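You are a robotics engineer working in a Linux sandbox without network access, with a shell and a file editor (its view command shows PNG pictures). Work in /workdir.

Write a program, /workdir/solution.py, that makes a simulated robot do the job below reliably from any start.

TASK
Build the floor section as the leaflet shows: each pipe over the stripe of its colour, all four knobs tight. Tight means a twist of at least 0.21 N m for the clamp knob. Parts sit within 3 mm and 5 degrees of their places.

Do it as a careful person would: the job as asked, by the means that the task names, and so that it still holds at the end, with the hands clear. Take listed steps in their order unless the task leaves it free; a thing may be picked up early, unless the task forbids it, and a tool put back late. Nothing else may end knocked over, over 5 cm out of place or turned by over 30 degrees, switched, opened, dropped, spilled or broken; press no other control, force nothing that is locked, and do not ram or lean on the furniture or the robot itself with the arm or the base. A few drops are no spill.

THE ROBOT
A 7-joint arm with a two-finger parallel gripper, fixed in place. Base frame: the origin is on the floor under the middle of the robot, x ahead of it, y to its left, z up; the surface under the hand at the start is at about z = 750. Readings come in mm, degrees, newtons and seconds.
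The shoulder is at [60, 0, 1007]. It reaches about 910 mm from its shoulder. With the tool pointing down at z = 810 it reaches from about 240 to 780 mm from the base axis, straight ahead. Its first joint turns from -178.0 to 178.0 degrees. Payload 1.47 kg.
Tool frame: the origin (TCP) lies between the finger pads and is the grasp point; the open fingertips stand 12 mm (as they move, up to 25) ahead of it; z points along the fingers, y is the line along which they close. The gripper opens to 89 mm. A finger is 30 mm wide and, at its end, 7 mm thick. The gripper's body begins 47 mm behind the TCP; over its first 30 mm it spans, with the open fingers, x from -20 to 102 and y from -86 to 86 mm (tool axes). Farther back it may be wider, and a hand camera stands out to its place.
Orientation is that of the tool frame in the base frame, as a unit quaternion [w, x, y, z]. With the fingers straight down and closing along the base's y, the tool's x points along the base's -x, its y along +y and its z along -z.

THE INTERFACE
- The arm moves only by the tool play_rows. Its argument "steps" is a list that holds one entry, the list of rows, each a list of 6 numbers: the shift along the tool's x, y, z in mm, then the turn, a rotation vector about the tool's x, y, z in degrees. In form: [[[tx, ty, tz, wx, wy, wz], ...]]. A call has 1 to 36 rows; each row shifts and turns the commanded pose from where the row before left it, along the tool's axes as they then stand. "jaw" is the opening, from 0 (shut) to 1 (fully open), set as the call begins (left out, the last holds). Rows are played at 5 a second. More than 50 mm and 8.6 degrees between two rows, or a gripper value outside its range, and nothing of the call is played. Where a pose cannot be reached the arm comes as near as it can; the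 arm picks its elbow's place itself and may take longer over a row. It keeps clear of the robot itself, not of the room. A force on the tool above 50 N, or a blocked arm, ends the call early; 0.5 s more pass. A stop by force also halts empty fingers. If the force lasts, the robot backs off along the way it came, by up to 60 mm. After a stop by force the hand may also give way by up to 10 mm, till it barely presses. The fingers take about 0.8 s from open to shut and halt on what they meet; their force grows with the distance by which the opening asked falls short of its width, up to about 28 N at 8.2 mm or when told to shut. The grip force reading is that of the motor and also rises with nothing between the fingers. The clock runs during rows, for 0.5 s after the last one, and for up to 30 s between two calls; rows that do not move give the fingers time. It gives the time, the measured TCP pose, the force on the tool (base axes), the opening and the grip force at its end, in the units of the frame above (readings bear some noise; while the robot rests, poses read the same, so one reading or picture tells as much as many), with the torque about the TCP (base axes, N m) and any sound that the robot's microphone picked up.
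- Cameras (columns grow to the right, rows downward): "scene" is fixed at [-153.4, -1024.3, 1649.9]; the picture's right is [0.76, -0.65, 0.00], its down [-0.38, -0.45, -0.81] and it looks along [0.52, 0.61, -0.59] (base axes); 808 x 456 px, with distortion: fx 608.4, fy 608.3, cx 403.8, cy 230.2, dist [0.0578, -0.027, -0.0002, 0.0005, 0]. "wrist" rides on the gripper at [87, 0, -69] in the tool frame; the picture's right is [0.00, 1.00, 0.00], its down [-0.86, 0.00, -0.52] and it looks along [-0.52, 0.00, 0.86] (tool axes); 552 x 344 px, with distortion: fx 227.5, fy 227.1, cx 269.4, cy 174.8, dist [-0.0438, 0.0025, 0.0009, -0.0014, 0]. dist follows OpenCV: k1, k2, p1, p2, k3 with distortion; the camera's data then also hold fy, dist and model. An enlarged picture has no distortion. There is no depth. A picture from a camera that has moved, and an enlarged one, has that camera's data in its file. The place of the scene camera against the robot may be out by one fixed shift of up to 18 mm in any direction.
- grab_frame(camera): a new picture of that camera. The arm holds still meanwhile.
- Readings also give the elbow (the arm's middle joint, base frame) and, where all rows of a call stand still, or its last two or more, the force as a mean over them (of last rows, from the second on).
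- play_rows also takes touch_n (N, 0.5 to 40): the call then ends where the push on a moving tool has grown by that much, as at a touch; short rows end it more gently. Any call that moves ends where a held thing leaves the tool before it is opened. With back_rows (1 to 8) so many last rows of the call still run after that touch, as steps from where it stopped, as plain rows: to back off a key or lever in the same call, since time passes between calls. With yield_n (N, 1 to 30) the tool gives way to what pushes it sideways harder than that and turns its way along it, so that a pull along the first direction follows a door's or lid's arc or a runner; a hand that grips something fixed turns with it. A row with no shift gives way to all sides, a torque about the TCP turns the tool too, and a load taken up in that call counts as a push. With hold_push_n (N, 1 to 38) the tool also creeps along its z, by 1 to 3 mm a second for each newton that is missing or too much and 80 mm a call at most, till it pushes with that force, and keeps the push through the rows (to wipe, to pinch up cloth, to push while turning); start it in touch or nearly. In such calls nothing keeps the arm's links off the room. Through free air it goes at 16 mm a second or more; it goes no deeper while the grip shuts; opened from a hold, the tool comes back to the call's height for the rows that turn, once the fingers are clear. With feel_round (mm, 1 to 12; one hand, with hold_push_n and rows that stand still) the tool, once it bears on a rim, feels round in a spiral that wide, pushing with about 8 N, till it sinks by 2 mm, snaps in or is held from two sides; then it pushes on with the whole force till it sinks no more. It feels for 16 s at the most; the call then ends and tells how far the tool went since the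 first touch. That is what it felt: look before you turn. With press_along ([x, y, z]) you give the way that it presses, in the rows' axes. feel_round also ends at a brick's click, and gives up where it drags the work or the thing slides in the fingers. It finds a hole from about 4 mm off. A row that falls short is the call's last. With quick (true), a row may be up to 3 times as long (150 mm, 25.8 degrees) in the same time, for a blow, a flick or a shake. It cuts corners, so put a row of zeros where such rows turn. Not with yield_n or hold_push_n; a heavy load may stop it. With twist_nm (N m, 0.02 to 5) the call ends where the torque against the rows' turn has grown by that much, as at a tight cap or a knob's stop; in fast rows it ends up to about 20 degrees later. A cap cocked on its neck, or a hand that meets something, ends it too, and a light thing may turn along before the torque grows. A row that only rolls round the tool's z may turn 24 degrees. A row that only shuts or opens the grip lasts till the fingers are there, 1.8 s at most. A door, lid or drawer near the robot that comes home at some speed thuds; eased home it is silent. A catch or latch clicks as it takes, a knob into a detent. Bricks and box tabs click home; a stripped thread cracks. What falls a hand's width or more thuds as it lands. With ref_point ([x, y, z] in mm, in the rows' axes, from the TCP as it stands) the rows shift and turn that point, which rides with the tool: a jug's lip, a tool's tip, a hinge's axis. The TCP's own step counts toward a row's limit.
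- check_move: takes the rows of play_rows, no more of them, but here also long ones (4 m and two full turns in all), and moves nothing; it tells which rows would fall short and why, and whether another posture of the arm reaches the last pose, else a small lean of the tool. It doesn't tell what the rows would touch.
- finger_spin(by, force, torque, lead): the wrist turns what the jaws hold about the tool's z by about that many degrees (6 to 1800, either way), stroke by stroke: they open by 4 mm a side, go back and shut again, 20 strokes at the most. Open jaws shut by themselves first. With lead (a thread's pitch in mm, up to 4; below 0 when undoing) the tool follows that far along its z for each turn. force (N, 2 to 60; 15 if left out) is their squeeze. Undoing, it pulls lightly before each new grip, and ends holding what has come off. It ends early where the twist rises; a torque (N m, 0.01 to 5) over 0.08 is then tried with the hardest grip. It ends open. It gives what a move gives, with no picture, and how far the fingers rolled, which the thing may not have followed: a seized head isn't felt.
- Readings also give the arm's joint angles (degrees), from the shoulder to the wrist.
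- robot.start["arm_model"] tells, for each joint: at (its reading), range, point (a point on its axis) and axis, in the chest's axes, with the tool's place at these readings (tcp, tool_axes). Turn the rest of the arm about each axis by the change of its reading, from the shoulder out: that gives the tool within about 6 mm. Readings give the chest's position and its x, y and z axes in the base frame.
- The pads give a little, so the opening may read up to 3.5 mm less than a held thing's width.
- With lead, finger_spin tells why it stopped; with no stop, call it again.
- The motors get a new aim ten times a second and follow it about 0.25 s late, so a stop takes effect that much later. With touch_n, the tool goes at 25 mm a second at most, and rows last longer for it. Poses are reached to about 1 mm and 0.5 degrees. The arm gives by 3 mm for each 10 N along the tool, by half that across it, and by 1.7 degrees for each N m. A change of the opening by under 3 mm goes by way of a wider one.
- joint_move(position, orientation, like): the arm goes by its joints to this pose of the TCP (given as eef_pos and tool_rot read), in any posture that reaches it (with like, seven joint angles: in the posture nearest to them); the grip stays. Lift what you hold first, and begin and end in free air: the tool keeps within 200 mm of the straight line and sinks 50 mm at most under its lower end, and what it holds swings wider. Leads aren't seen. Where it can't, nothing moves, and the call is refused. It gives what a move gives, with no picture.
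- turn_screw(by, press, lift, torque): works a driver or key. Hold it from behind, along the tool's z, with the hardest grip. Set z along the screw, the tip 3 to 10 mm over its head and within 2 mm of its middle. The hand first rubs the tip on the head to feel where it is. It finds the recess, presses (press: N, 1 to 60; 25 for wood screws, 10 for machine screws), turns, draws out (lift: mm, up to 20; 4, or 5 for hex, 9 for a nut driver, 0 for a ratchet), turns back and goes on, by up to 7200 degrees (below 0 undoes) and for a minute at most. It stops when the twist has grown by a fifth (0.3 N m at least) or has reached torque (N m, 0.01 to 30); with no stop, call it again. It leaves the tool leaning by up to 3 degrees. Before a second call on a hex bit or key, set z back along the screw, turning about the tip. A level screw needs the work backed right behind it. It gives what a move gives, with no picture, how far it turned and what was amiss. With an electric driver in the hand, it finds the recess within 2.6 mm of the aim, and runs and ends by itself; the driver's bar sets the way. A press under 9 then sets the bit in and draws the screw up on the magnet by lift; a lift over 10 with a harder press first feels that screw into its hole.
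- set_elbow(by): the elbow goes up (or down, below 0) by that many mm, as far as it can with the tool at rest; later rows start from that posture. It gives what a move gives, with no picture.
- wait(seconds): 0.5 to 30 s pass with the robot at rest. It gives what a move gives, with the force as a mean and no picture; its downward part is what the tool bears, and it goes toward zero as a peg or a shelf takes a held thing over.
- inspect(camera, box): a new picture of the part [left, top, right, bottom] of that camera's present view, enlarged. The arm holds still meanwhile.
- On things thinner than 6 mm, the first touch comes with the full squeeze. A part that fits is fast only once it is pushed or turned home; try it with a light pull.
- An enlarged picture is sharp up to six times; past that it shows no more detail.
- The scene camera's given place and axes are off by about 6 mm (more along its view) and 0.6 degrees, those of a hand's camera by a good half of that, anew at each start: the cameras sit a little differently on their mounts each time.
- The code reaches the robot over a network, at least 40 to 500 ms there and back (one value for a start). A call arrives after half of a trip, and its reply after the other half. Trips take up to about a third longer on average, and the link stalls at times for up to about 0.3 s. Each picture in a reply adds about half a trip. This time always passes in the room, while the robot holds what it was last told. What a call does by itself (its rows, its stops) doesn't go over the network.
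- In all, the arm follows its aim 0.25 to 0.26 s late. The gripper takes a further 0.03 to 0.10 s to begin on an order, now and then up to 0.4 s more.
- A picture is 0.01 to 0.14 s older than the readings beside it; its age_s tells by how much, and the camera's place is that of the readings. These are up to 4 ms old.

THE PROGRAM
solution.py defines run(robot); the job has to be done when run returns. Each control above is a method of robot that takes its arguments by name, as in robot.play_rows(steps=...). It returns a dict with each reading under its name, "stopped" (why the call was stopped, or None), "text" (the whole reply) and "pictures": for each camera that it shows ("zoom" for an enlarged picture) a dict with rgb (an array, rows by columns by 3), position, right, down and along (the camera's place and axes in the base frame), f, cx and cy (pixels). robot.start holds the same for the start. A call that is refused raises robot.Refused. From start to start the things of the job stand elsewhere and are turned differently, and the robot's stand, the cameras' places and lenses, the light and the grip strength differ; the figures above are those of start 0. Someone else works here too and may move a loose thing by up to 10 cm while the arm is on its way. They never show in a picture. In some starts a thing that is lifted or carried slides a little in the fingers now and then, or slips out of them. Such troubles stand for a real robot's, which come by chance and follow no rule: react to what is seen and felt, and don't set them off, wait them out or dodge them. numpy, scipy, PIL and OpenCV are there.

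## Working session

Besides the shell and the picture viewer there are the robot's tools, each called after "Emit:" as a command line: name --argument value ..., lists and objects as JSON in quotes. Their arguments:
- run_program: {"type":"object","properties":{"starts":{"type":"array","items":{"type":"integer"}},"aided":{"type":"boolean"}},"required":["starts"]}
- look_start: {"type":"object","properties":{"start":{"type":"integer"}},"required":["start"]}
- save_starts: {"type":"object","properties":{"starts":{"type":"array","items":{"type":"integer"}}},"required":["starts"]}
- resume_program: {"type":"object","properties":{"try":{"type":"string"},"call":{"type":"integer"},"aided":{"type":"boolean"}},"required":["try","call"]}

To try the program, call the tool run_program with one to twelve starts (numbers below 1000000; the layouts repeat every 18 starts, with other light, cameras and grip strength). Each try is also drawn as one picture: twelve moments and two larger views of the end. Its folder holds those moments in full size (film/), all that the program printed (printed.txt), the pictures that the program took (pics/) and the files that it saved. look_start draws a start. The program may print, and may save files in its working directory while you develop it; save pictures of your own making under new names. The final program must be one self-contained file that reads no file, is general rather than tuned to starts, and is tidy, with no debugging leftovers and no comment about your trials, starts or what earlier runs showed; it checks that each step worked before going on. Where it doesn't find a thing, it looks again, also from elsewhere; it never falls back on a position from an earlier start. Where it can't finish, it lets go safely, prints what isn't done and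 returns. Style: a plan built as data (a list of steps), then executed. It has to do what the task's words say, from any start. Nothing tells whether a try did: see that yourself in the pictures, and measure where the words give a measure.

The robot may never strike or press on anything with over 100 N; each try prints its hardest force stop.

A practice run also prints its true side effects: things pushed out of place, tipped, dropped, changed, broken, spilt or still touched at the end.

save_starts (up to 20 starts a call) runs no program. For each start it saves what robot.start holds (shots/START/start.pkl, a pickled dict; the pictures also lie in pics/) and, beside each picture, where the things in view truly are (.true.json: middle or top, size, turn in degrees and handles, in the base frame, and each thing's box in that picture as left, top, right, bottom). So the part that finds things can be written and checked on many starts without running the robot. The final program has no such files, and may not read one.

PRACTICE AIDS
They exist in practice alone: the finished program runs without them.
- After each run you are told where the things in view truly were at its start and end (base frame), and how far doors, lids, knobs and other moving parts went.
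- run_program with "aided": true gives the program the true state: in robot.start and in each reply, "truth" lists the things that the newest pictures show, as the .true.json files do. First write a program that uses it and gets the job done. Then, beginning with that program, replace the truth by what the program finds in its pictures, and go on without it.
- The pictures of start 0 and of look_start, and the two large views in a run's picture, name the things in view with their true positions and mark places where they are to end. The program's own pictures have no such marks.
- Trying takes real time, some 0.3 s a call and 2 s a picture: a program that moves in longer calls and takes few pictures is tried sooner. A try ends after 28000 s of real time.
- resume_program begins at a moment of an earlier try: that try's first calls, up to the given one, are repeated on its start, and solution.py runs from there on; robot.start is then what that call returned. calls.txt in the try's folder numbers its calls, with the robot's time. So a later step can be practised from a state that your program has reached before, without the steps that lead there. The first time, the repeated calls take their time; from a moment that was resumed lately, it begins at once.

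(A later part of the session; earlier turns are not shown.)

```bash
cd /workdir && cat src/40_scene.py src/50_rig.py
```

```text
# ----------------------------------------------------------------------------- what is known of the table

class Scene:
    def __init__(self, shoulder):
        self.base = None      # the pose of the base's top face
        self.floor = TABLE
        self.table_colour = None
        self.table_outline = None  # the lines round a convex area that is surely table
        self.leaflet = []     # boxes
        self.taken = []       # boxes round spots that were seen not to be bare
        self.loose = []       # parts
        self.built = []       # parts, with poses in the base's axes
        self.column = [Box(frame(shoulder), (-68, -68, -300), (68, 68, -70)),
                       Box(frame(shoulder), (-75, -100, -70), (75, 100, 70))]

    def set_leaflet(self, pose, margin):
        """The leaflet leans back on its stand; the pose is that of its lower edge."""
        wide = 210 + margin
        self.leaflet = [Box(pose @ frame(rotation=turn([0, 30, 0])), (-margin, -wide, 0), (60, wide, 300 + margin)),
                        Box(pose, (70, -wide, 0), (400, wide, 120)), Box(pose, (150, -wide, 0), (400, wide, 265))]

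    def section(self):
        """Boxes round the base, its studs and what is built on it."""
        if self.base is None:
            return []
        boxes = [Box(self.base, (-150, -95, -BASE_THICKNESS), (150, 95, 0))]
        for x, y in STUDS:
            boxes += [Box(self.base, (x - r, y - r, 0), (x + r, y + r, top)) for r, top in ((4, STUD_HEIGHT), (7, 7))]
        return boxes + [part.kind.box(self.base @ part.pose) for part in self.built]

    def section_look(self):
        return Look(BASE.lines + [(apply(part.pose, path), *tints) for part in self.built if not part.kind.look.either
                                  for path, *tints in part.kind.look.lines])

    def boxes(self, without=None):
        return self.leaflet + self.section() + [part.box() for part in self.loose if part is not without]

    def finder(self, views, without=None):
        return Finder(views, self.table_colour, self.boxes(without), self.floor)

    def of_kind(self, kind):
        return [part for part in self.loose if part.kind is kind]

    def update(self, views, chart, kinds):
        """Replaces what is known of these kinds on the chart by what the views show."""
        self.loose = [part for part in self.loose if not (part.kind in kinds and chart.covers(part.pose))]
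        for kind in kinds:
            room = KIT[kind] - sum(part.kind is kind for part in self.built + self.loose)
            self.loose += self.finder(views).find(kind, chart)[:room]

    def free_spots(self, part, chain, rest, room, most=8):
        """Poses on the table near the part, turned as `rest` but for their yaw, with about so much room all round."""
        boxes = self.boxes(part) + self.taken + self.column + [Box(self.base, (-190, -115, -30), (190, 115, 0))]
        half = np.divide(part.kind.size, 2)
        outline = shell(-half, half, 20) @ rest.T
        places = [np.array([x, y, self.floor - outline[:, 2].min()]) for x in range(200, 800, 20) for y in range(-600, 700, 20)]
        places = sorted((place for place in places if 280 < chain.radius(place) < 660),
                        key=lambda place: length(place - part.pose[:3, 3]))
        yaws = [0] if part.kind.round and abs(rest[2, 2]) > 0.9 else range(0, 180, 15)
        spots = []
        for gap in (room, room * 0.7, room * 0.5):
            for place in np.array(places)[clearance(np.array(places), boxes, gap) >= gap]:
                for pose in (level(place, yaw) for yaw in yaws):
                    points = apply(pose, outline)
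                    if (not any(apart(pose, spot) < 50 and abs(wrap(yaw_of(pose) - yaw_of(spot), 180)) < 40 for spot in spots)
                            and apart(pose, part.pose) > 20 and self.surely_table(points)
                            and clearance(points, boxes, gap).min() >= gap):
                        spots.append(pose)
                if len(spots) >= most:
                    return [spot @ frame(rotation=rest) for spot in spots]
        return [spot @ frame(rotation=rest) for spot in spots]

    def surely_table(self, points):
        return bool((points[:, :2] @ self.table_outline[:, :2].T + self.table_outline[:, 2] < 0).all())


# ----------------------------------------------------------------------------- planning grips and ways

TILTS = (0, 10, -10, 20, -20, 30, -30, 40, 50, 60)
RELEASE = 6  # the fingers let go by opening this much wider than the part


@dataclass
class Grip:
    pose: np.ndarray  # of the tool, in the part's axes
    roll: np.ndarray  # the turn of that pose round a pipe while it is taken
    width: float
    opening: float
    cost: float

    def on(self, part_pose):
        return part_pose @ self.roll @ self.pose


@dataclass
class Move:
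    part: Part
    grip: Grip
    target: np.ndarray
    cost: float


def grips(part, floor):
    """All the ways to take hold of the part from above, as it rests."""
    kind, axes = part.kind, part.pose[:3, :3]
    rising = int(np.abs(axes[2]).argmax())
    up, height = np.eye(3)[rising] * np.sign(axes[2, rising]), kind.size[rising]
    if kind.round and rising == 2:
        sides = [(turn([0, 0, yaw])[:, 0], kind.size[0], (0,)) for yaw in range(0, 360, 15)]
    else:
        sides = [(np.eye(3)[along] * sign, kind.size[across], kind.offsets if kind.size[along] == max(kind.size) else (0,))
                 for along, across in itertools.permutations({0, 1, 2} - {rising}) if kind.size[across] <= 80
                 for sign in (1, -1)]
    sunk = min(kind.depth * 0.4, height / 2) if height > 16 else height / 2  # the middle of the touch, under the top
    room = part.pose[2, 3] + height / 2 - sunk - floor - 1.0
    bite = min(kind.depth - sunk, room)
    for (along, width, offsets), tilt, spare, roll in itertools.product(sides, TILTS, (14, 7), kind.rolls):
        rotation = np.c_[along, np.cross(along, up), -up] @ turn([0, tilt, 0])
        sine, cosine = math.sin(math.radians(tilt)), math.cos(math.radians(tilt))
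        aside = np.clip(10 - (room - 5 - (bite - 5) * cosine) / max(abs(sine), 1e-6), 0, 10) * -np.sign(tilt)
        for rank, offset in enumerate(offsets):
            touch = along * offset + up * (height / 2 - sunk)
            pose = frame(touch - rotation @ [aside, 0, tip_length(width) - bite], rotation)
            cost = max(tilt, -1.5 * tilt) / 10 + (tilt != 0) + rank + (14 - spare) / 5 + 3 * (width > 60) + abs(roll) / 12
            cost += 6 * sum(abs((part.pose @ pose)[:3, 1] @ missed[:3, 1]) > 0.9 and apart(part.pose @ pose, missed) < 15
                            for missed in part.missed)
            yield Grip(pose, frame(rotation=turn([roll, 0, 0])), width, min(width + spare, FULL_OPENING), cost)


class Planner:
    """Finds grips, viewpoints and ways that the arm reaches and that keep clear of what is known."""

    def __init__(self, chain, scene):
        self.chain, self.scene = chain, scene
        self.load = np.zeros((0, 3))  # points on the part in the hand, in tool axes

    def raised(self, pose):
        """The pose, lifted till hand and load pass over what is under them and round about."""
        scene = self.scene
        points = apply(pose, np.vstack([self.load, HAND_CORNERS]))
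        tall = [part.box() for part in scene.loose if part.box().high[2] > scene.floor + 70]
        if scene.base is not None:
            tall.append(Box(scene.base, (-160, -95, 0), (160, 95, STUD_HEIGHT + 3)))
        needed = np.full(len(points), scene.floor + 85)
        for box in tall:
            beside = np.linalg.norm(np.maximum(np.maximum(box.low - points, points - box.high)[:, :2], 0), axis=1)
            needed = np.maximum(needed, box.high[2] + 22 - np.maximum(beside - 35, 0))
        return shifted(pose, UP * max(0.0, (needed - points[:, 2]).max()))

    def arm_is_clear(self, joints):
        elbow, wrist = self.chain.forward(joints)[1][3:5]
        return clearance(np.linspace(elbow, wrist, 8), self.scene.leaflet, 70).min() >= 70

    def strain(self, pose, opening, boxes):
        """The cost of coming down to the pose: infinite if it is out of reach or the hand would touch anything."""
        tips, rest = (apply(pose, points) for points in hand_points(opening))
        if tips[:, 2].min() < self.scene.floor - 0.5 or rest[:, 2].min() < self.scene.floor + 6:
            return math.inf
        joints = self.chain.solve(pose)
        if joints is None or not self.arm_is_clear(joints) or self.chain.solve(self.raised(pose), joints) is None:
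            return math.inf
        tip_gap, gap = (min(clearance(points + UP * rise, boxes, 15).min() for rise in (0, 20, 45, 90))
                        for points in (tips, rest))
        if tip_gap < 0.5 or gap < 3.5:
            return math.inf
        return (joints[6] / 110) ** 2 + max(0, 6 - tip_gap) / 3 + max(0, 12 - gap) / 4

    def best_move(self, part, targets, drop=0.0, straight=False):
        """The best grip that takes the part to one of the targets, or None. `straight`: the hand ends upright."""
        boxes = self.scene.boxes(part) + self.scene.column
        best, known = None, {}
        for grip in sorted(grips(part, self.scene.floor), key=lambda grip: grip.cost):
            if best and grip.cost >= best.cost:
                break
            ends = [(target, shifted(target @ grip.pose, UP * drop)) for target in targets]
            ends = [(target, end) for target, end in ends if -end[2, 2] > (0.999 if straight else 0.45)]
            cost = grip.cost + self.strain(grip.on(part.pose), grip.opening, boxes + [part.box(-3)]) if ends else math.inf
            for target, end in ends if cost < (best.cost if best else math.inf) else ():
                key = (np.round(end, 2) + 0.0).tobytes()
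                if key not in known:
                    known[key] = self.strain(end, grip.width + RELEASE, boxes)
                if cost + known[key] < (best.cost if best else math.inf):
                    best = Move(part, grip, target, cost + known[key])
        return best

    def hemmed_in(self, part, boxes):
        """Whether the boxes leave no plain grip on the part."""
        return all(self.strain(grip.on(part.pose), grip.opening, boxes) > 4
                   for grip in grips(part, self.scene.floor) if grip.cost < 2.5)

    def way_round(self, part, goals, drop=0.0):
        """A move to a free spot: upright, or else as the part rests now if it can go on from there."""
        spots = self.scene.free_spots(part, self.chain, np.eye(3), 45)
        upright = [spot @ turned for spot in spots for turned in part.kind.turns()]
        move = self.best_move(part, upright)
        if move or part.upright():
            return move
        now = part.pose
        for spot in self.scene.free_spots(part, self.chain, now[:3, :3], 100, 24):
            move = self.best_move(part, [spot])
            part.pose = spot
            onward = move and (self.best_move(part, goals, drop) or self.best_move(part, upright))
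            part.pose = now
            if onward:
                return move
        return None

    def air(self, pose):
        """How far hand and load are from the tall things."""
        points = apply(pose, np.vstack([self.load, hand_points(0)[0][::5], *hand_points(60)]))
        return clearance(points, self.scene.leaflet + self.scene.column).min()

    def viewpoint(self, target, distance, heading):
        """A pose from which the camera looks steeply down on the target; or None."""
        bearing = self.chain.bearing(target)
        options = itertools.product((heading, bearing, bearing - 50, bearing + 50), range(-24, 49, 8), (19, 8, 30), (1, 0.8))

        def cost(option):
            way, tilt, slant, share = option
            return (abs(wrap(way - heading)) / 50 + abs(slant - tilt) / 12 + abs(tilt) / 16
                    + abs(slant - 19) / 5 + 10 * (1 - share))

        for way, tilt, slant, share in sorted(options, key=cost):
            rotation = pointing(way, tilt)
            ray = rotation @ turn([0, -slant, 0])[:, 2]
            pose = self.raised(frame(target - ray * distance * share - rotation @ CAMERA, rotation))
            joints = self.chain.solve(pose) if self.air(pose) > 20 else None
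            if joints is not None and abs(joints[6]) < 160 and self.arm_is_clear(joints):
                return pose
        return None

    def route(self, start, goal):
        """Rows from one raised pose to another, swinging round the robot and, if need be, drawing in on the way."""
        first, last = self.chain.polar(start), self.chain.polar(goal)
        gap = min(15, self.air(start) - 2, self.air(goal) - 2)
        ahead = self.chain.bearing(self.scene.leaflet[0].pose[:3, 3]) if self.scene.leaflet else 0
        for aside, (inner, outer) in itertools.product((0, 8, 16), ((0, 999), (0, 660), (300, 560), (340, 460), (340, 380))):
            wide = [end + np.eye(6)[1] * aside * np.sign(end[1] - ahead) * (end[0] > outer) for end in (first, last)]
            stops = [first, wide[0], *(np.r_[np.clip(end[0], inner, outer), end[1:]] for end in wide), wide[1], last]
            path, joints = [start], None
            for a, b in zip(stops, stops[1:]):
                change = b - a
                way = length([change[0], math.radians(change[1]) * max(a[0], b[0]), change[2]])
                count = math.ceil(max(way / 44, (abs(change[1] + change[3]) + length(change[4:])) / 7.5) - 1e-6)
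                for i in range(1, count + 1):
                    path += between(path[-1], self.raised(self.chain.from_polar(a + change * i / count)), 49, 8.4)
            for pose in path[1:-1]:
                joints = self.chain.solve(pose, joints)
                if joints is None or self.air(pose) < gap or not self.arm_is_clear(joints):
                    break
            else:
                return path[1:]
        raise Trouble("there is no clear way for the hand")


# ----------------------------------------------------------------------------- moving and looking

class Rig:
    """The arm with its camera and with what it holds."""

    def __init__(self, robot):
        self.robot, self.arm = robot, Arm(robot)
        self.scene = Scene(self.arm.chain.shoulder)
        self.planner = Planner(self.arm.chain, self.scene)
        picture = robot.start["pictures"]["wrist"]
        self.frame_size = np.array(picture["rgb"].shape[1::-1])
        self.mount_error = np.zeros(6)
        self.mount = frame(CAMERA, self.arm.pose[:3, :3].T @ camera_axes(picture))
        self.focal, self.centre = picture["f"], np.array([picture["cx"], picture["cy"]])
        self.held = None  # a part, with its pose in the tool's axes

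    def hold(self, part):
        self.held = part
        half = np.divide(part.kind.size, 2) if part else None
        self.planner.load = apply(part.pose, shell(-half, half, 20)) if part else np.zeros((0, 3))

    def free_move(self, rows, opening=None):
        if rows and not self.arm.play(rows, opening):
            raise Trouble(self.arm.stopped)

    def rise(self):
        """Straight up to where the hand may travel."""
        arm = self.arm
        top = self.planner.raised(arm.aim)
        if top[2, 3] > arm.aim[2, 3] + 1:
            self.free_move(between(arm.aim, shifted(arm.aim, UP * 6), 3) + between(shifted(arm.aim, UP * 6), top, 30))
        if not arm.aim_known or abs(arm.joints[2]) > 25:
            arm.jump(arm.aim)

    def travel(self, goal, opening=None):
        """To the raised pose above the goal, where the hand comes to rest."""
        self.rise()
        goal = self.planner.raised(goal)
        self.free_move(self.planner.route(self.arm.aim, goal) + [goal] * 2, opening)

    def lower(self, goal, guarded, force=4.0):
        """Down to the goal, feeling for a touch over the last `guarded` mm. Tells how far above it a touch came, or 0."""
        arm = self.arm
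        if arm.aim[2, 3] > goal[2, 3] + guarded + 1:
            self.free_move(between(arm.aim, shifted(goal, UP * guarded), 25))
        above = shifted(goal, UP * (arm.aim[2, 3] - goal[2, 3]))
        rows = between(arm.aim, above, 4, 1) + between(above, goal, 4)
        if not arm.play(rows, touch_n=force) and "row's line" not in arm.text:
            raise Trouble(arm.stopped)
        return arm.pose[2, 3] - goal[2, 3] if arm.stopped else 0.0

    def press(self, z, force):
        """Straight down to the height z or to a touch, slowly at first."""
        arm = self.arm
        end = frame([*arm.aim[:2, 3], z], arm.aim[:3, :3])
        slow = shifted(arm.aim, -UP * min(7.5, arm.aim[2, 3] - z))
        if not arm.play(between(arm.aim, slow, 1.5) + between(slow, end, 3), touch_n=force) and "row's line" not in arm.text:
            raise Trouble(arm.stopped)

    def shoot(self, points, bare=True):
        """An enlarged picture of the points; with `bare`, the fingers and their load are blanked out."""
        seen = apply(inverse(self.arm.pose @ self.mount), points)
        spots = np.clip(seen[:, :2] / np.maximum(seen[:, 2:], 1) * self.focal + self.centre, 0, self.frame_size)
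        low, high = spots.min(axis=0) - 4, spots.max(axis=0) + 4
        size = self.frame_size * np.clip(((high - low) / self.frame_size).max(), 1 / 6, 1)
        corner = np.clip((low + high - size) / 2, 0, self.frame_size - size)
        reply = self.robot.inspect(camera="wrist", box=[int(value) for value in (*corner, *(corner + size))])
        picture = reply["pictures"]["zoom"]
        tool = frame(self.arm.pose[:3, 3], camera_axes(picture) @ self.mount[:3, :3].T)
        view = View(dict(picture, position=apply(tool, CAMERA)), self.mount_error)  # in the frame of the arm's readings
        view.tool = tool
        if bare:
            for low, high in finger_blocks(self.arm.opening):
                view.blank(apply(view.tool, corners(np.subtract(low, 1.5), np.add(high, 1.5))))
            if self.held:
                view.blank(apply(view.tool, self.held.box(3).corners))
        return view

    def look(self, points, distance, heading=None):
        """Goes where the camera sees the points from that distance and takes a picture; None if it can't."""
        middle = (points.min(axis=0) + points.max(axis=0)) / 2
        heading = self.arm.chain.bearing(middle) if heading is None else heading
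        pose = self.planner.viewpoint(middle, distance, heading)
        if pose is None:
            return None
        self.travel(pose)
        return self.shoot(points)

    def look_over(self, place, distance, headings):
        """Wide views of the table round a place, from these sides."""
        views, patch = [], ring(distance * 0.44, self.scene.floor + 15, place[:2])
        for heading in headings:
            try:
                views.append(self.look(patch, distance, heading))
            except Trouble as trouble:
                print(f"a view is left out: {trouble}")
        return [view for view in views if view]


# ----------------------------------------------------------------------------- the survey

def calibrate(views, base, screens):
    """The error of the camera's mount and the pose of the base that fit all the views which show the base."""
    fits = [(view, locate([view], BASE, base, [14, 14, 0, 0, 0, 2], [1.5, 1.5, 1, 1, 1, 1], screens=screens,
                          freedom=[9, 9, 9, 0, 0, 3])) for view in views]
    fits = [(view, fit.pose) for view, fit in fits if fit.count > 150 and fit.support > 0.7]
    if len(fits) < 3:
        raise Trouble("too few views show the base")
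    error = np.zeros(6)

    def errors(values, traces):
        for view in views:
            view.correct(values[:6])
        pose = nudged(base, np.r_[values[6:8], 0, 0, 0, values[8]])
        return np.concatenate([misfit(view, pose, traced) + values[9] for (view, _), traced in zip(fits, traces)]
                              + [values[:3] / 3, values[3:6] / 0.35])

    for reach in (1.5, 1, 1):
        traces = [trace(view, BASE, pose, reach, screens) for view, pose in fits]
        values = least_squares(errors, np.r_[error, np.zeros(4)], args=(traces,), loss="soft_l1", f_scale=0.5).x
        if np.median(np.abs(errors(values, traces))) > 0.5:
            raise Trouble("the views of the base do not agree")
        error, base = values[:6], nudged(base, np.r_[values[6:8], 0, 0, 0, values[8]])
        fits = [(view, base) for view, _ in fits]
    return error, base


class Surveyor:
    """Finds the base, the leaflet and the loose parts."""

    def __init__(self, rig):
        self.rig, self.scene = rig, rig.scene
        self.rounds = 0

    def begin(self):
        rig, arm, scene = self.rig, self.rig.arm, self.scene
        rig.free_move(between(arm.aim, frame([*arm.aim[:2, 3], TABLE + 350], arm.aim[:3, :3]), 45))
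        arm.jump(frame([400, 20, TABLE + 365], pointing(0, 12)))
        views = [self.find_base()]
        self.find_leaflet()
        views += rig.look_over(scene.base[:3, 3], 260, arm.chain.bearing(scene.base[:3, 3]) + np.array([115, -115, 0]))
        self.feel_base()
        self.calibrate_camera(views)
        views += self.table_views()
        self.calibrate_camera(views)
        self.take_stock(views, KIT)

    def find_base(self):
        top = TABLE + BASE_THICKNESS
        for place in [(470, 20), (470, 200), (470, -200), (580, 0), (360, 0)]:
            for view in self.rig.look_over(place, 430, [0]):
                chart = Chart(np.subtract(place, 260), np.add(place, 260))
                fits = [locate([view], COLOURED_STRIPES, level([*xy, top], yaw), [5, 5, 0, 0, 0, 2], [1] * 6,
                               freedom=[9, 9, 9, 0, 0, 3])
                        for xy, yaw in chart.matches([view], top, COLOURED_STRIPES, range(0, 360, 2), 5)]
                best = max(fits, key=lambda fit: fit.support * (fit.count > 220), default=None)
                if best and best.support > 0.7:
                    self.scene.base = level([*best.pose[:2, 3], top], yaw_of(best.pose))
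                    return view
        raise Trouble("the base is not to be seen")

    def find_leaflet(self):
        """The leaflet stands behind the base; till it is seen, that whole strip is kept clear of."""
        scene = self.scene
        guess = level([scene.base[0, 3] + 150, scene.base[1, 3], TABLE])
        scene.set_leaflet(shifted(guess, [20, 0, 0]), 60)
        for distance in (400, 470):
            view = self.rig.look(apply(guess, LEAFLET.body * [1, 1.4, 1]), distance, 0)
            fit = view and locate([view], LEAFLET, guess, [70, 110, 0, 0, 0, 16], [6, 6, 1, 1, 1, 2],
                                  freedom=[30, 30, 8, 0, 3, 10])
            if fit and fit.support > 0.35:
                scene.set_leaflet(level([*fit.pose[:2, 3], TABLE], yaw_of(fit.pose)), 6)
                return

    def feel_base(self):
        """Finds the height of the base, and so that of the table, by a touch."""
        rig, scene = self.rig, self.scene
        bearing = rig.arm.chain.bearing(scene.base[:3, 3])
        touch = frame(scene.base[:3, 3] + UP * (tip_length(0) - 12), pointing(bearing + wrap(yaw_of(scene.base) - bearing, 90)))
        rig.travel(touch, 0)
        if not rig.lower(touch, 26, 3):
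            raise Trouble("the base is not felt where it is seen")
        scene.base[2, 3] = rig.arm.pose[2, 3] - tip_length(0)
        scene.floor = scene.base[2, 3] - BASE_THICKNESS

    def calibrate_camera(self, views):
        self.rig.mount_error, self.scene.base = calibrate(views, self.scene.base, self.scene.boxes())

    def table_views(self):
        """Looks over the whole table within reach, each time from somewhat different places."""
        scene, chain, middle = self.scene, self.rig.arm.chain, self.scene.base[1, 3]
        share, farther = [(0, 0), (0.5, 60), (-0.3, -50)][self.rounds % 3]
        self.rounds += 1
        views = []
        for radius, reach, count, heading in ((680, -54, 8, 0), (460, 62, 7, 0), (250, -60, 5, 100)):
            for bearing in np.linspace(reach, -reach, count) + share * 2 * reach / count + middle / 12:
                place = chain.from_polar([radius + farther, bearing, scene.floor, 0, 0, 0])[:3, 3]
                if clearance(place[None], scene.leaflet)[0] > 20:
                    views += self.rig.look_over(place, 340, [bearing + heading])
        return views

    def survey(self, kinds):
        self.take_stock(self.table_views(), kinds)

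    def take_stock(self, views, kinds):
        scene, middle = self.scene, self.scene.base[1, 3]
        chart = Chart((150, middle - 660), (880, middle + 680), scene.leaflet)
        if scene.table_colour is None:
            colours = np.concatenate([chart.colour(view, scene.floor)[::5, ::5].reshape(-1, 3) for view in views])
            scene.table_colour = np.nanmedian(colours - colours.mean(axis=1, keepdims=True), axis=0)
        scene.update(views, chart, kinds)
        if scene.table_outline is None:
            feet = np.vstack([box.corners[:, :2] for box in scene.boxes()[len(scene.leaflet):]])
            scene.table_outline = ConvexHull(feet).equations
            scene.taken += [part.box(20) for part in scene.of_kind(RED_PIPE) + scene.of_kind(BLUE_PIPE)]  # their rest

    def search(self, kind, place):
        """Looks for parts of that kind round a place."""
        views = self.rig.look_over(place, 330, self.rig.arm.chain.bearing(place) + np.array([-130, -45, 45, 130]))
        reach = 150 + max(kind.size) / 2
        self.scene.update(views, Chart(place[:2] - reach, place[:2] + reach, self.scene.leaflet), [kind])

    def track_base(self):
        """Fits the base anew as seen from here. If it isn't where it was, it is sought round about (then False)."""
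        scene = self.scene
        look, view = scene.section_look(), self.rig.shoot(scene.section()[0].corners)
        fit = locate([view], look, scene.base, [4, 4, 0, 0, 0, 2], [1, 1, 1, 1, 1, 0.5], screens=scene.boxes())
        if fit.support < 0.45 or fit.count < 40:
            views = self.rig.look_over(scene.base[:3, 3], 400, [-70, 70])
            for spans, steps in (([120, 120, 0, 0, 0, 36], [5, 5, 1, 1, 1, 2]), ([4, 4, 0, 0, 0, 2], [1, 1, 1, 1, 1, 0.5])):
                fit = locate(views, look, scene.base, spans, steps, screens=scene.section())
                former, scene.base = scene.base, fit.pose
            if fit.support < 0.45:
                scene.base = former
                raise Trouble("the base is not to be made out")
            return False
        scene.base = fit.pose
        return True
```

```bash
cd /workdir && cat src/60_build.py
```

```text
# ----------------------------------------------------------------------------- building

ATTEMPTS = 8       # for each step
PITCH = 1.25       # of the studs' thread
TIGHT = 0.32       # N m, with a margin over what the task asks
PLAY = 2.0         # how far from its place a part is accepted
PECKS = [(0, 0), (1.1, 0), (-1.1, 0), (0, 1.1), (0, -1.1), (2.2, 0), (-2.2, 0)]  # along and across the pads


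def viewing_distance(kind):
    return max(200, 1.2 * kind.size[0] + 20)


def squared(pose, kind):
    """The pose of a part in the tool after the pads have centred it and turned it parallel to themselves."""
    rotation = pose[:3, :3]
    if not (kind.round and abs(rotation[1, 2]) < 0.3):
        across = rotation[:, np.abs(rotation[1]).argmax()]
        rotation = turn(np.degrees(np.cross(across * np.sign(across[1]), [0, 1, 0]))) @ rotation
    return frame(pose[:3, 3] * [1, 0, 1], rotation)


class Builder:
    def __init__(self, robot):
        self.rig = Rig(robot)
        self.arm, self.scene, self.planner = self.rig.arm, self.rig.scene, self.rig.planner
        self.surveyor = Surveyor(self.rig)
        self.failures = (Trouble, robot.Refused)
        self.origin = None  # where the held part was taken from

    # ---- one step

    def carry_out(self, step):
        action = {"fit": self.fit, "tighten": self.tighten}[step.action]
        for _ in range(ATTEMPTS):
            try:
                if action(step):
                    return True
            except self.failures as trouble:
                print(f"{step.action} {step.name}: {trouble}")
                self.recover()
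        return False

    def fit(self, step):
        """Seats a part for the step, or only moves one to where it can be gripped better (then False)."""
        self.make_room(step)
        if not self.scene.of_kind(step.kind):
            self.surveyor.survey([step.kind])
        seat = self.scene.base @ step.seat
        parts = sorted(self.scene.of_kind(step.kind), key=lambda part: apart(part.pose, self.scene.base))
        parts = [part for part in parts if apart(part.pose, seat) < 30] or parts
        if not parts:
            raise Trouble("no such part is to be seen")
        seats, moves = [seat @ turned for turned in step.kind.turns()], []
        for part in parts:
            moves += filter(None, [self.planner.best_move(part, seats, step.kind.drop, step.kind is KNOB)])
            if moves and moves[-1].cost < 4:
                break
        if not moves:
            self.shift(parts, seats)
            return False
        move = min(moves, key=lambda move: move.cost)
        variant = inverse(self.scene.base) @ move.target
        self.take(move)
        self.insert(step, variant)
        if step.kind is KNOB:
            self.screw_down()
        else:
            self.let_go(move.grip.width)
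        self.check_seat(step)
        return True

    def make_room(self, step):
        """Moves aside the parts that would be hemmed in once this step is done."""
        scene, planner = self.scene, self.planner
        coming = step.kind.box(scene.base @ step.seat)
        for part in list(scene.loose):
            if (part.kind not in (step.kind, HOLDER) and coming.distance(part.box().corners).min() < 200
                    and planner.hemmed_in(part, scene.section() + [coming]) and not planner.hemmed_in(part, scene.section())):
                move = planner.way_round(part, [])
                if move:
                    self.move_aside(move)

    def shift(self, parts, goals):
        """Sets one of the parts down on a free spot."""
        for part in parts:
            move = self.planner.way_round(part, goals, part.kind.drop)
            if move:
                return self.move_aside(move)
        raise Trouble("the hand can't get at the part")

    def move_aside(self, move):
        self.check_bare(move.part, move.target)
        self.take(move)
        self.set_down(move.target)

    def check_bare(self, part, spot):
        half = np.divide(part.kind.size, 2) + 10
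        patch = apply(spot, shell(-half, half, 4)) * [1, 1, 0] + UP * self.scene.floor
        view = self.rig.look(patch, 1.3 * viewing_distance(part.kind))
        if view:
            for box in self.scene.boxes():
                patch = patch[~box.hides(view.eye, patch)]
            if table_like(view.colour(patch) - view.brightness() - self.scene.table_colour) > 0.97:
                return
        self.scene.taken.append(part.kind.box(spot))
        raise Trouble("the spot chosen for a new grip is not bare")

    # ---- taking and letting go

    def take(self, move):
        rig, arm, scene = self.rig, self.arm, self.scene
        part, grip, kind = move.part, move.grip, move.part.kind
        pose = grip.on(part.pose)
        view = rig.look(part.box(8).corners, viewing_distance(kind), yaw_of(pose))
        if view:
            seen = scene.finder([view], part).polish(kind, part.pose)
            if not (seen and seen.support > 0.5):
                self.surveyor.search(kind, part.pose[:3, 3])
                raise Trouble("the part is not where it was seen before")
            pose = shifted(pose, seen.pose[:3, 3] - part.pose[:3, 3]) if kind.round and part.upright() else grip.on(seen.pose)
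            part.pose = seen.pose
        rig.travel(pose, grip.opening)
        short = rig.lower(pose, max(kind.depth + 15, scene.floor + 95 - pose[2, 3]))
        if short > 3:
            part.missed.append(pose)
            raise Trouble(f"the hand touched something {short:.0f} mm above the grip")
        arm.grip(0)
        if abs(arm.opening - grip.width) > 3.5:
            part.missed.append(pose)
            closed_at = arm.opening
            arm.grip(grip.opening)
            raise Trouble(f"the fingers closed to {closed_at:.0f} mm, not to {grip.width:.0f}")
        scene.loose.remove(part)
        self.origin = part.pose
        rig.hold(Part(kind, squared(inverse(arm.pose) @ part.pose, kind)))
        rig.rise()

    def check_hold(self, beside=np.zeros((0, 3))):
        """Sees how the part sits in the fingers now. Gives the view, which also shows the points `beside`."""
        rig, held, kind = self.rig, self.rig.held, self.rig.held.kind
        if self.arm.opening < 3:
            raise Trouble("the fingers are empty")
        points = apply(self.arm.pose, np.clip(held.box(8).corners, [-45, -60, -60], [105, 60, 60]))
        view = rig.shoot(np.vstack([points, beside]), bare=False)
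        fingers = [Box(view.tool, np.subtract(low, 1), np.add(high, 1)) for low, high in finger_blocks(self.arm.opening)]
        look, pose, axes = kind.look.anywhere(), view.tool @ held.pose, view.tool[:3, :3]
        pads = apply(view.tool, [0, 0, tip_length(self.arm.opening) - kind.depth / 2])
        sag = lambda z, angle: shifted(frame(pads, turn(axes[:, 1] * angle)) @ shifted(pose, -pads), -UP * z)
        fits = [settle([view], look, sag(z, angle), [0.1, 0.2, 3, 0, 2, 0], 1.5, axes, fingers, pads)
                for z, angle in ((0, 0), (3, 0), (6, 0), (0, 4), (0, -4), (3, 4), (3, -4), (0, 9), (0, -9))]
        fit = max(fits, key=lambda fit: fit.support + 0.12 * (fit is fits[0]))
        self.debug = (fits[0], fit, fit is not fits[0])
        if fit.support < 0.45:
            raise Trouble("the part is not to be made out in the fingers")
        rig.hold(Part(kind, inverse(view.tool) @ fit.pose))
        return view

    def let_go(self, width):
        self.arm.grip(min(width + RELEASE, FULL_OPENING))
        self.rig.hold(None)
        self.rig.rise()

    def set_down(self, spot):
        rig, held = self.rig, self.rig.held
        goal = spot @ inverse(held.pose)
        rig.travel(goal)
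        rig.lower(shifted(goal, -3 * UP), 40, 2)
        placed = self.arm.pose @ held.pose
        self.scene.loose.append(Part(held.kind, frame([*placed[:2, 3], spot[2, 3]], spot[:3, :3])))
        self.let_go(self.arm.opening + 1)

    def recover(self):
        """Gets the hand free and clear after a failed attempt."""
        rig = self.rig
        try:
            lately = self.arm.lately
            if rig.held:
                self.arm.play([self.arm.aim] * 3)
            if rig.held and self.arm.opening < 3:
                kind, place = rig.held.kind, (lately @ rig.held.pose)[:3, 3]
                rig.hold(None)
                self.surveyor.search(kind, place)
            elif rig.held:
                self.set_down(self.origin)
            rig.rise()
        except self.failures as trouble:
            print(f"while getting clear: {trouble}")

    # ---- seating

    def insert(self, step, variant):
        """Brings the held part over its seat and down into it."""
        rig, arm, scene, kind = self.rig, self.arm, self.scene, step.kind
        for _ in range(3):
            rig.travel(scene.base @ variant @ inverse(rig.held.pose))
            while not self.surveyor.track_base():
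                rig.travel(scene.base @ variant @ inverse(rig.held.pose))
            seat = scene.base @ step.seat
            if kind is DOWEL:
                self.check_hold()
                hover = shifted(scene.base @ variant @ inverse(rig.held.pose), UP * (kind.entry + 20))
                rig.free_move(between(arm.aim, hover, 25) + [hover] * 2)
            view = self.check_hold(apply(seat, ring(12, 0)))
            target = scene.base @ variant
            if kind.landmark:
                mark = locate([view], kind.landmark, seat, [3, 3, 0, 0, 0, 0], [0.5] * 6, screens=[kind.box(view.tool @ rig.held.pose)])
                self.debug = (mark, seat)
                if mark.support > 0.6 and mark.count > 12:
                    target = shifted(target, mark.pose[:3, 3] - seat[:3, 3])
            if self.peck(target @ inverse(rig.held.pose), kind):
                return
        raise Trouble("it does not go in")

    def peck(self, goal, kind):
        """Presses the held part down at the goal and, where it is blocked, a little to each side. True once it is in."""
        rig, arm = self.rig, self.arm
        hover, axes = shifted(goal, UP * (kind.entry + 4)), turn([0, 0, yaw_of(goal)])
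        if rig.lower(hover, 12) > 2:
            return False
        for offset in PECKS:
            spot = shifted(hover, axes @ [*offset, 0])
            if any(offset):
                rig.free_move(between(arm.aim, frame([*arm.aim[:2, 3], hover[2, 3]], arm.aim[:3, :3]), 5))
            arm.home_in(spot)
            rig.press(goal[2, 3] + (kind is KNOB) * 5 - 2, 7)
            gap = arm.pose[2, 3] - goal[2, 3]
            if kind is not KNOB and 1.5 < gap < kind.entry - 1:
                rig.press(goal[2, 3] - 2, 9)
                gap = arm.pose[2, 3] - goal[2, 3]
            self.note(f"peck {offset} gap {gap:.1f}")
            if gap <= max(kind.drop + 1.3, 6):
                return True
        return False

    def note(self, text):
        pass

    def check_seat(self, step):
        """Looks at the seated part. If it is out of place it counts as loose again."""
        scene, kind = self.scene, step.kind
        part = Part(kind, scene.base @ step.seat)
        scene.loose.append(part)
        for heading in yaw_of(self.arm.aim) + np.array([0, 90, -90]):
            view = self.rig.look(part.box(8).corners, viewing_distance(kind), heading)
            self.surveyor.track_base()
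            seat = scene.base @ step.seat
            swing = {KNOB: 30, DOWEL: 0}.get(kind, 3)
            fit = locate([view], kind.look.anywhere(), seat, [6, 6, 0, 0, 0, swing], [0.75, 0.75, 1, 1, 1, 4 if kind is KNOB else 1],
                         screens=scene.boxes(part))
            if fit.support >= 0.6:
                break
        self.debug = (fit, inverse(seat) @ fit.pose)
        part.pose = fit.pose
        if fit.support < 0.6:
            scene.loose.remove(part)
            self.surveyor.search(kind, seat[:3, 3])
            raise Trouble("the part is not to be seen in its place")
        if not kind.landmark and (apart(fit.pose, seat) > (PLAY if kind not in (JOIST, BATTEN) else 4) or abs(wrap(yaw_of(fit.pose) - yaw_of(seat))) > 3):
            raise Trouble(f"the part sits {apart(fit.pose, seat):.1f} mm from its place")
        scene.loose.remove(part)
        scene.built.append(Part(kind, step.seat if kind is DOWEL else inverse(scene.base) @ fit.pose))

    # ---- the knobs

    def screw_down(self):
        """Spins the knob under the hand till it is tight. True if the twist rose to the torque."""
        arm = self.arm
        self.rig.hold(None)
        for _ in range(5):
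            arm.spin(by=1440, lead=PITCH, torque=TIGHT)
            tight = "torque asked for" in arm.text
            if tight:
                break
        self.rig.rise()
        return tight

    def tighten(self, step):
        """Tries a knob again, now that the whole section has settled under all four."""
        rig, scene = self.rig, self.scene
        knob = min((part for part in scene.built if part.kind is KNOB), key=lambda part: apart(part.pose, step.seat))
        part = Part(KNOB, scene.base @ knob.pose)
        scene.built.remove(knob)
        move = self.planner.best_move(part, [part.pose], straight=True)
        view = move and rig.look(part.box(8).corners, viewing_distance(KNOB), yaw_of(move.grip.on(part.pose)))
        seen = view and scene.finder([view]).polish(KNOB, part.pose)
        scene.built.append(knob)
        if not seen:
            raise Trouble("the knob is not to be seen or reached")
        pose = shifted(move.grip.on(part.pose), seen.pose[:3, 3] - part.pose[:3, 3])
        rig.travel(pose, move.grip.opening)
        if rig.lower(pose, 20) > 3:
            raise Trouble("the hand touched something above the knob")
        self.arm.home_in(pose)
        self.arm.grip(0)
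        if not self.screw_down():
            raise Trouble("the twist does not rise")
        return True


def run(robot):
    builder, plan = Builder(robot), leaflet_plan()
    try:
        builder.surveyor.begin()
        while plan and builder.carry_out(plan[0]):
            step = plan.pop(0)
            print(f"{step.action} {step.name}: done")
    except builder.failures as trouble:
        print(trouble)
    builder.recover()
    builder.arm.move(shifted(builder.arm.aim, 60 * UP))
    print("Not done: " + ", ".join(f"{step.action} {step.name}" for step in plan) if plan else "The floor section is built.")
```

```bash
cd /workdir && cat exp/log.py exp/drop.py exp/data.py exp/short.py exp/noknob.py exp/keep.sh exp/rep.py; ls exp; ls data
```

```text
# ---- development logging
import time as _time, pickle as _pickle
np.set_printoptions(suppress=True,linewidth=200,precision=1)
_STD=('clock','eef_pos','tool_rot','force','moment','opening','grasp_force','joint angles','elbow','chest position','chest axes',"joints allow a turn about the tool's z of",'mean force')
class _Spy:
    def __init__(s,robot): s.r=robot; s.start=robot.start; s.Refused=robot.Refused; s.n=0; s.pic=0; s.clock=0; s.truth=None; s.f=open('log.txt','w'); s.b=None; s.state={}
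    def __getattr__(s,name):
        def call(**k):
            s.n+=1
            try: r=getattr(s.r,name)(**k)
            except s.Refused as e:
                s.say(f'REFUSED {name} {e}'); raise
            s.clock=r.get('clock',s.clock)
            if name=='inspect':
                s.pic+=1; s.truth=r.get('truth'); b=s.b; sc=b.scene
                P=lambda ps:[(p.kind.name,p.pose.copy()) for p in ps]
                s.state[s.n]=dict(eef=b.arm.pose[:3,3].copy(),op=b.arm.opening,mount=b.rig.mount,err=b.rig.mount_error,base=None if sc.base is None else sc.base.copy(),floor=sc.floor,colour=sc.table_colour,
                    leaflet=[(x.pose,x.half) for x in sc.leaflet],loose=P(sc.loose),built=P(sc.built),held=P([b.rig.held] if b.rig.held else []),truth=s.truth)
                _pickle.dump(s.state,open('state.pkl','wb'))
            else:
                extra=[l.replace("the force on the tool changed by as much as was asked; the commanded pose now lies on the row's line, as far along as the tool got",'TOUCH') for l in r['text'].split('\n') if l.split(':')[0] not in _STD and 'stops so far' not in l and not l.startswith('truth')]
                o={a:b for a,b in k.items() if a not in('steps','position','orientation','like')}
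                s.f.write(f"   #{s.n} t{s.clock:.0f} {name} {len(k['steps'][0]) if 'steps' in k else ''} {o} {r['eef_pos']} F{r['force']} op{r['opening']} g{r['grasp_force']} {str(extra or '')[:400]}\n"); s.f.flush()
            return r
        return call
    def say(s,t): s.f.write(f'#{s.n} t{s.clock:.0f} {t}\n'); s.f.flush()
_spy=None
def _tw(T): return np.r_[T[:3,3],turn_of(T[:3,:3])]
def _wrap(cls,name,fmt,always=False):
    old=getattr(cls,name)
    def new(self,*a,**k):
        before=_spy.b and _spy.b.rig.held; r=None; ok=False
        if always: self.debug=None
        try:
            r=old(self,*a,**k); ok=True
            return r
        finally:
            if ok or (always and self.debug):
                _spy.before=before
                try: _spy.say(f'{name} '+fmt(self,r,*a,**k))
                except Exception as e: _spy.say(f'{name} logfail {e!r}')
    setattr(cls,name,new)
_print=print
def print(*a):
    _spy.say('PRINT '+' '.join(map(str,a)))
    if not str(a[0]).endswith(': done'): _print(f'#{_spy.n} t{_spy.clock:.0f}',*a)
def _parts(sc,ks): return ' | '.join(f'{p.kind.name} {p.pose[:3,3]} {yaw_of(p.pose):.0f} {p.support:.2f}{"" if p.upright() else "L"}' for p in sc.loose if p.kind in ks)
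def _true(kind,P):
    T=[t for t in _spy.truth or [] if t['name'].endswith(kind.name)]
    if not T: return ''
    t=min(T,key=lambda t:length(P[:3,3]-t['centre'])); return f" TRUE-est {t['centre']-P[:3,3]} tilt {t['tilt']}"
def _hold(s,r,*a):
    still,slid,moved=s.debug; H=_spy.before.pose; T=s.arm.pose
    f=lambda F:f'{F.support:.2f} {(inverse(T)@F.pose)[:3,3]-H[:3,3]} r{turn_of((inverse(T)@F.pose)[:3,:3]@H[:3,:3].T)[1]:.1f}'
    return f'{_spy.before.kind.name} still {f(still)} slid {f(slid)} {"MOVED" if moved else ""}'+_true(_spy.before.kind,T@H)
_wrap(Surveyor,'take_stock',lambda s,r,v,k:_parts(s.scene,k))
_wrap(Surveyor,'search',lambda s,r,k,p:_parts(s.scene,[k]))
_wrap(Surveyor,'calibrate_camera',lambda s,r,o:f'{s.rig.mount_error.round(2).tolist()} base {_tw(s.scene.base)}')
_wrap(Surveyor,'track_base',lambda s,r,*a,**k:f'{r} {np.r_[s.scene.base[:2,3],yaw_of(s.scene.base)].round(2).tolist()}')
_wrap(Builder,'take',lambda s,r,m:f'{m.part.kind.name} at {_tw(m.part.pose)} cost {m.cost:.1f} held {_tw(s.rig.held.pose)}'+_true(m.part.kind,m.part.pose))
_wrap(Builder,'check_hold',_hold,True)
_wrap(Builder,'check_seat',lambda s,r,st:f'{st.name} sup {s.debug[0].support:.2f} n {s.debug[0].count} d {_tw(s.debug[1])[[0,1,5]]}',True)
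_wrap(Arm,'home_in',lambda s,r,g:f'{_tw(inverse(g)@s.pose).round(2).tolist()} aim {_tw(inverse(g)@s.aim)}')
_peck=Builder.peck
def _p(s,g,k):
    if k.landmark: _spy.say(f'mark {s.debug[0].support:.2f} n {s.debug[0].count} {(s.debug[0].pose-s.debug[1])[:2,3]}')
    return _peck(s,g,k)
Builder.peck=_p
Builder.note=lambda s,t:_spy.say(t)
_init=Builder.__init__
def _i(s,r): _init(s,r); _spy.b=s
Builder.__init__=_i
_run=run
def run(robot):
    global _spy
    _spy=_Spy(robot); t=_time.process_time()
    _run(_spy)
    _print('calls',_spy.n,'pics',_spy.pic,'clock',_spy.clock,'cpu',round(_time.process_time()-t))

# ---- practice harness: lets go of a part at a random row of its carry
import random as _random
_drop={'plan':{},'left':None,'rng':None}
_play=Arm.play
def _dplay(s,poses,opening=None,**o):
    b=_spy.b
    if b and b.rig.held and _drop['left'] is not None and not o and opening is None:
        if _drop['left']<len(poses):
            k=_drop['left']; _drop['left']=None; r=_drop['rng']
            if k>0 and not _play(s,poses[:k]): return False
            here=s.aim; low=apply(here,b.planner.load)[:,2].min()-b.scene.floor
            amount=min(1,low/80)*(3 if max(b.rig.held.kind.size)>100 else 12)
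            _play(s,between(here,here@frame(rotation=turn([r.uniform(-12,12)*min(1,low/80),r.uniform(-amount,amount),0])),9))
            _play(s,[s.aim]*4,min(89,s.opening+r.choice([3.2,5,12])))
            _play(s,between(s.aim,shifted(here,UP*25),12)+[shifted(here,UP*25)]*2,0)
            s.lately=shifted(here,[r.gauss(0,35),r.gauss(0,35),0])
            _spy.say(f'DROPPED {b.rig.held.kind.name} from {(here@b.rig.held.pose)[:3,3]}')
            s.stopped='harness: the held thing left the tool'
            return False
        _drop['left']-=len(poses)
    return _play(s,poses,opening,**o)
Arm.play=_dplay
_take=Builder.take
def _dtake(s,move):
    if _drop['rng'] is None: _drop['rng']=_random.Random(str(s.rig.robot.start['eef_pos'])+str(s.rig.focal)+_SEED)
    _drop['left']=None; r=_drop['rng']; step=_drop.get('step')
    if step and step.name not in _drop['plan'] and move.part.kind is step.kind:
        _drop['plan'][step.name]=1
        if r.random()<_CHANCE(step):
            try: n=len(s.planner.route(s.planner.raised(move.grip.on(move.part.pose)),s.planner.raised(move.target@move.grip.pose)))
            except Trouble: n=6
            _drop['left']=r.randint(4,7+n)
    _take(s,move)
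Builder.take=_dtake
_carry=Builder.carry_out
def _dcarry(s,step):
    _drop['step']=step
    ok=_carry(s,step); _drop['left']=None
    if not ok and _SKIP: print('SKIPPED',step.name); s.recover(); return True
    return ok
Builder.carry_out=_dcarry

_SEED='a'; _SKIP=True
_CHANCE=lambda step: step.name in ('dowel 4','dowel 5','dowel 6','joist 3','blue pipe 1','guard 2','guard 3','batten 2') or step.kind is KNOB
_fit=Builder.fit
def _once(s,step):
    if _drop.get('lost') is step: raise Trouble('skip')
    return _fit(s,step)
Builder.fit=_once
_search=Surveyor.search
def _s(s,kind,place):
    if str(s.rig.arm.stopped or _drop.pop('flag','')) or True:
        before=list(s.scene.loose); _search(s,kind,place)
        if _drop.pop('was',None): _drop['lost']=_drop['step']; s.scene.loose=before
Surveyor.search=_s
_rec=Builder.recover
def _r(s):
    if s.rig.held and s.arm.opening<3: _drop['was']=1
    _rec(s)
Builder.recover=_r
_survey=Surveyor.survey
def _sv(s,kinds):
    if s.rounds<1: _survey(s,kinds)
Surveyor.survey=_sv
_plan=leaflet_plan
def leaflet_plan(): return [s for s in _plan() if s.action=='fit']
Builder.screw_down=lambda s:(s.let_go(34),True)[1]
ATTEMPTS=3
_pr=print
def print(*a): _spy.say('PRINT '+' '.join(map(str,a)))

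_plan2=leaflet_plan
def leaflet_plan(): return _plan2()[3:5]

_plan=leaflet_plan
def leaflet_plan(): return [s for s in _plan() if s.kind is not KNOB]
# keeps the pictures of a run where a restart does not remove them
cd /workdir; for d in runs/$1_*; do mkdir -p data/$(basename $d); cp -l $d/pics/*zoom* data/$(basename $d)/ 2>/dev/null || cp $d/pics/*zoom* data/$(basename $d)/; done
import sys,glob,pickle,json,re,types
sys.path.insert(0,'/workdir/exp')
from vis0 import load
exec(''.join(open(f).read() for f in sorted(glob.glob('/workdir/src/*.py'))))
np.set_printoptions(suppress=True,linewidth=200,precision=1)
K={k.name:k for k in KIT}
def vec(s): return np.array([float(x) for x in re.findall(r'-?\d+\.?\d*(?:e-?\d+)?',s)])
def tw(v): return frame(v[:3],turn(v[3:]))
def wt(T): return np.r_[T[:3,3],turn_of(T[:3,:3])]
class Run:
    def __init__(s,name):
        s.dir='/workdir/runs/'+name; s.st=pickle.load(open(s.dir+'/state.pkl','rb'))
        s.F=dict(zip(sorted(s.st),sorted(glob.glob(s.dir+'/pics/*zoom.png') or glob.glob('/workdir/data/'+name+'/*zoom.png')))); s.log=open(s.dir+'/log.txt').read()
    def calls(s,what): return [(int(n),r) for n,r in re.findall(r'^#(\d+) t\d+ '+what+' (.*)',s.log,re.M)]
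    def held(s,n):
        h=s.st[n]['held']; return Part(K[h[0][0]],h[0][1]) if h else None
    def view(s,n,bare=True,err=None):
        S=s.st[n]; p=load(s.F[n]); tool=frame(S['eef'],camera_axes(p)@S['mount'][:3,:3].T)
        v=View(dict(p,position=apply(tool,CAMERA)),S['err'] if err is None else err); v.tool=tool; v.rgb=p['rgb']; v.op=S['op']
        if bare:
            for low,high in finger_blocks(S['op']): v.blank(apply(tool,corners(np.subtract(low,1.5),np.add(high,1.5))))
            if s.held(n): v.blank(apply(tool,s.held(n).box(3).corners))
        return v
    def scene(s,n):
        S=s.st[n]; sc=Scene(np.array([60.,0,1007])); sc.base,sc.floor,sc.table_colour=S['base'],S['floor'],S['colour']
        sc.leaflet=[Box(p,-h,h) for p,h in S['leaflet']]
        sc.loose=[Part(K[k],p) for k,p in S['loose']]; sc.built=[Part(K[k],p) for k,p in S['built']]
        first=next((s.st[k] for k in sorted(s.st) if s.st[k]['loose']),None)
        if first: sc.table_outline=ConvexHull(np.vstack([K[k].box(p).corners[:,:2] for k,p in first['loose']])).equations
        return sc
    def truth(s,n,name=''): return [t for t in s.st[n]['truth'] or [] if name in t['name']]
def draw(v,look,pose,col,img=None,screens=()):
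    img=v.rgb.copy() if img is None else img
    pts=look.visible(v,pose,screens)[0]
    for u in v.project(apply(pose,pts)): cv2.circle(img,tuple(np.round(u*16).astype(int)),14,col,-1,cv2.LINE_AA,4)
    return img
def sheet(ims,cols=3,scale=.85,out='/workdir/pics/m.png'):
    ims=[cv2.resize(cv2.copyMakeBorder(i[:347,:552],0,max(0,347-i.shape[0]),0,max(0,552-i.shape[1]),0),None,fx=scale,fy=scale,interpolation=cv2.INTER_AREA) for i in ims]
    while len(ims)%cols: ims.append(0*ims[0])
    cv2.imwrite(out,np.vstack([np.hstack(ims[i:i+cols]) for i in range(0,len(ims),cols)])[...,::-1])
if __name__=='__main__':
    R=Run(sys.argv[1]); ims=[]
    for n in sys.argv[4:]:
        im=R.view(int(n)).rgb.copy(); cv2.putText(im,n,(4,18),0,.6,(255,0,0),2); ims.append(im)
    sheet(ims,int(sys.argv[2]),float(sys.argv[3]))
a1.py
a2.py
a3.py
a4.py
a5.py
a6.py
a7.py
ba1.py
build.sh
cal.pkl
data.py
det.py
dev.py
drop.py
e1.py
e2.py
e3.py
e4.py
e5.py
e6.py
ik1.py
keep.sh
leaf.py
lib0.py
log.py
meas.py
meas2.py
meas3.py
mont.py
noknob.py
off.py
pic.py
rep.py
rep14.py
scene0.pkl
scene1.pkl
scene10.pkl
scene11.pkl
scene14.pkl
scene15.pkl
scene16.pkl
scene2.pkl
scene3.pkl
scene4.pkl
scene5.pkl
scene6.pkl
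scene7.pkl
scene8.pkl
scene9.pkl
short.py
vis0.py
018_start3
019_start18
019_start19
019_start21
019_start22
019_start23
019_start24
019_start26
019_start27
019_start28
019_start30
019_start31
019_start34
```

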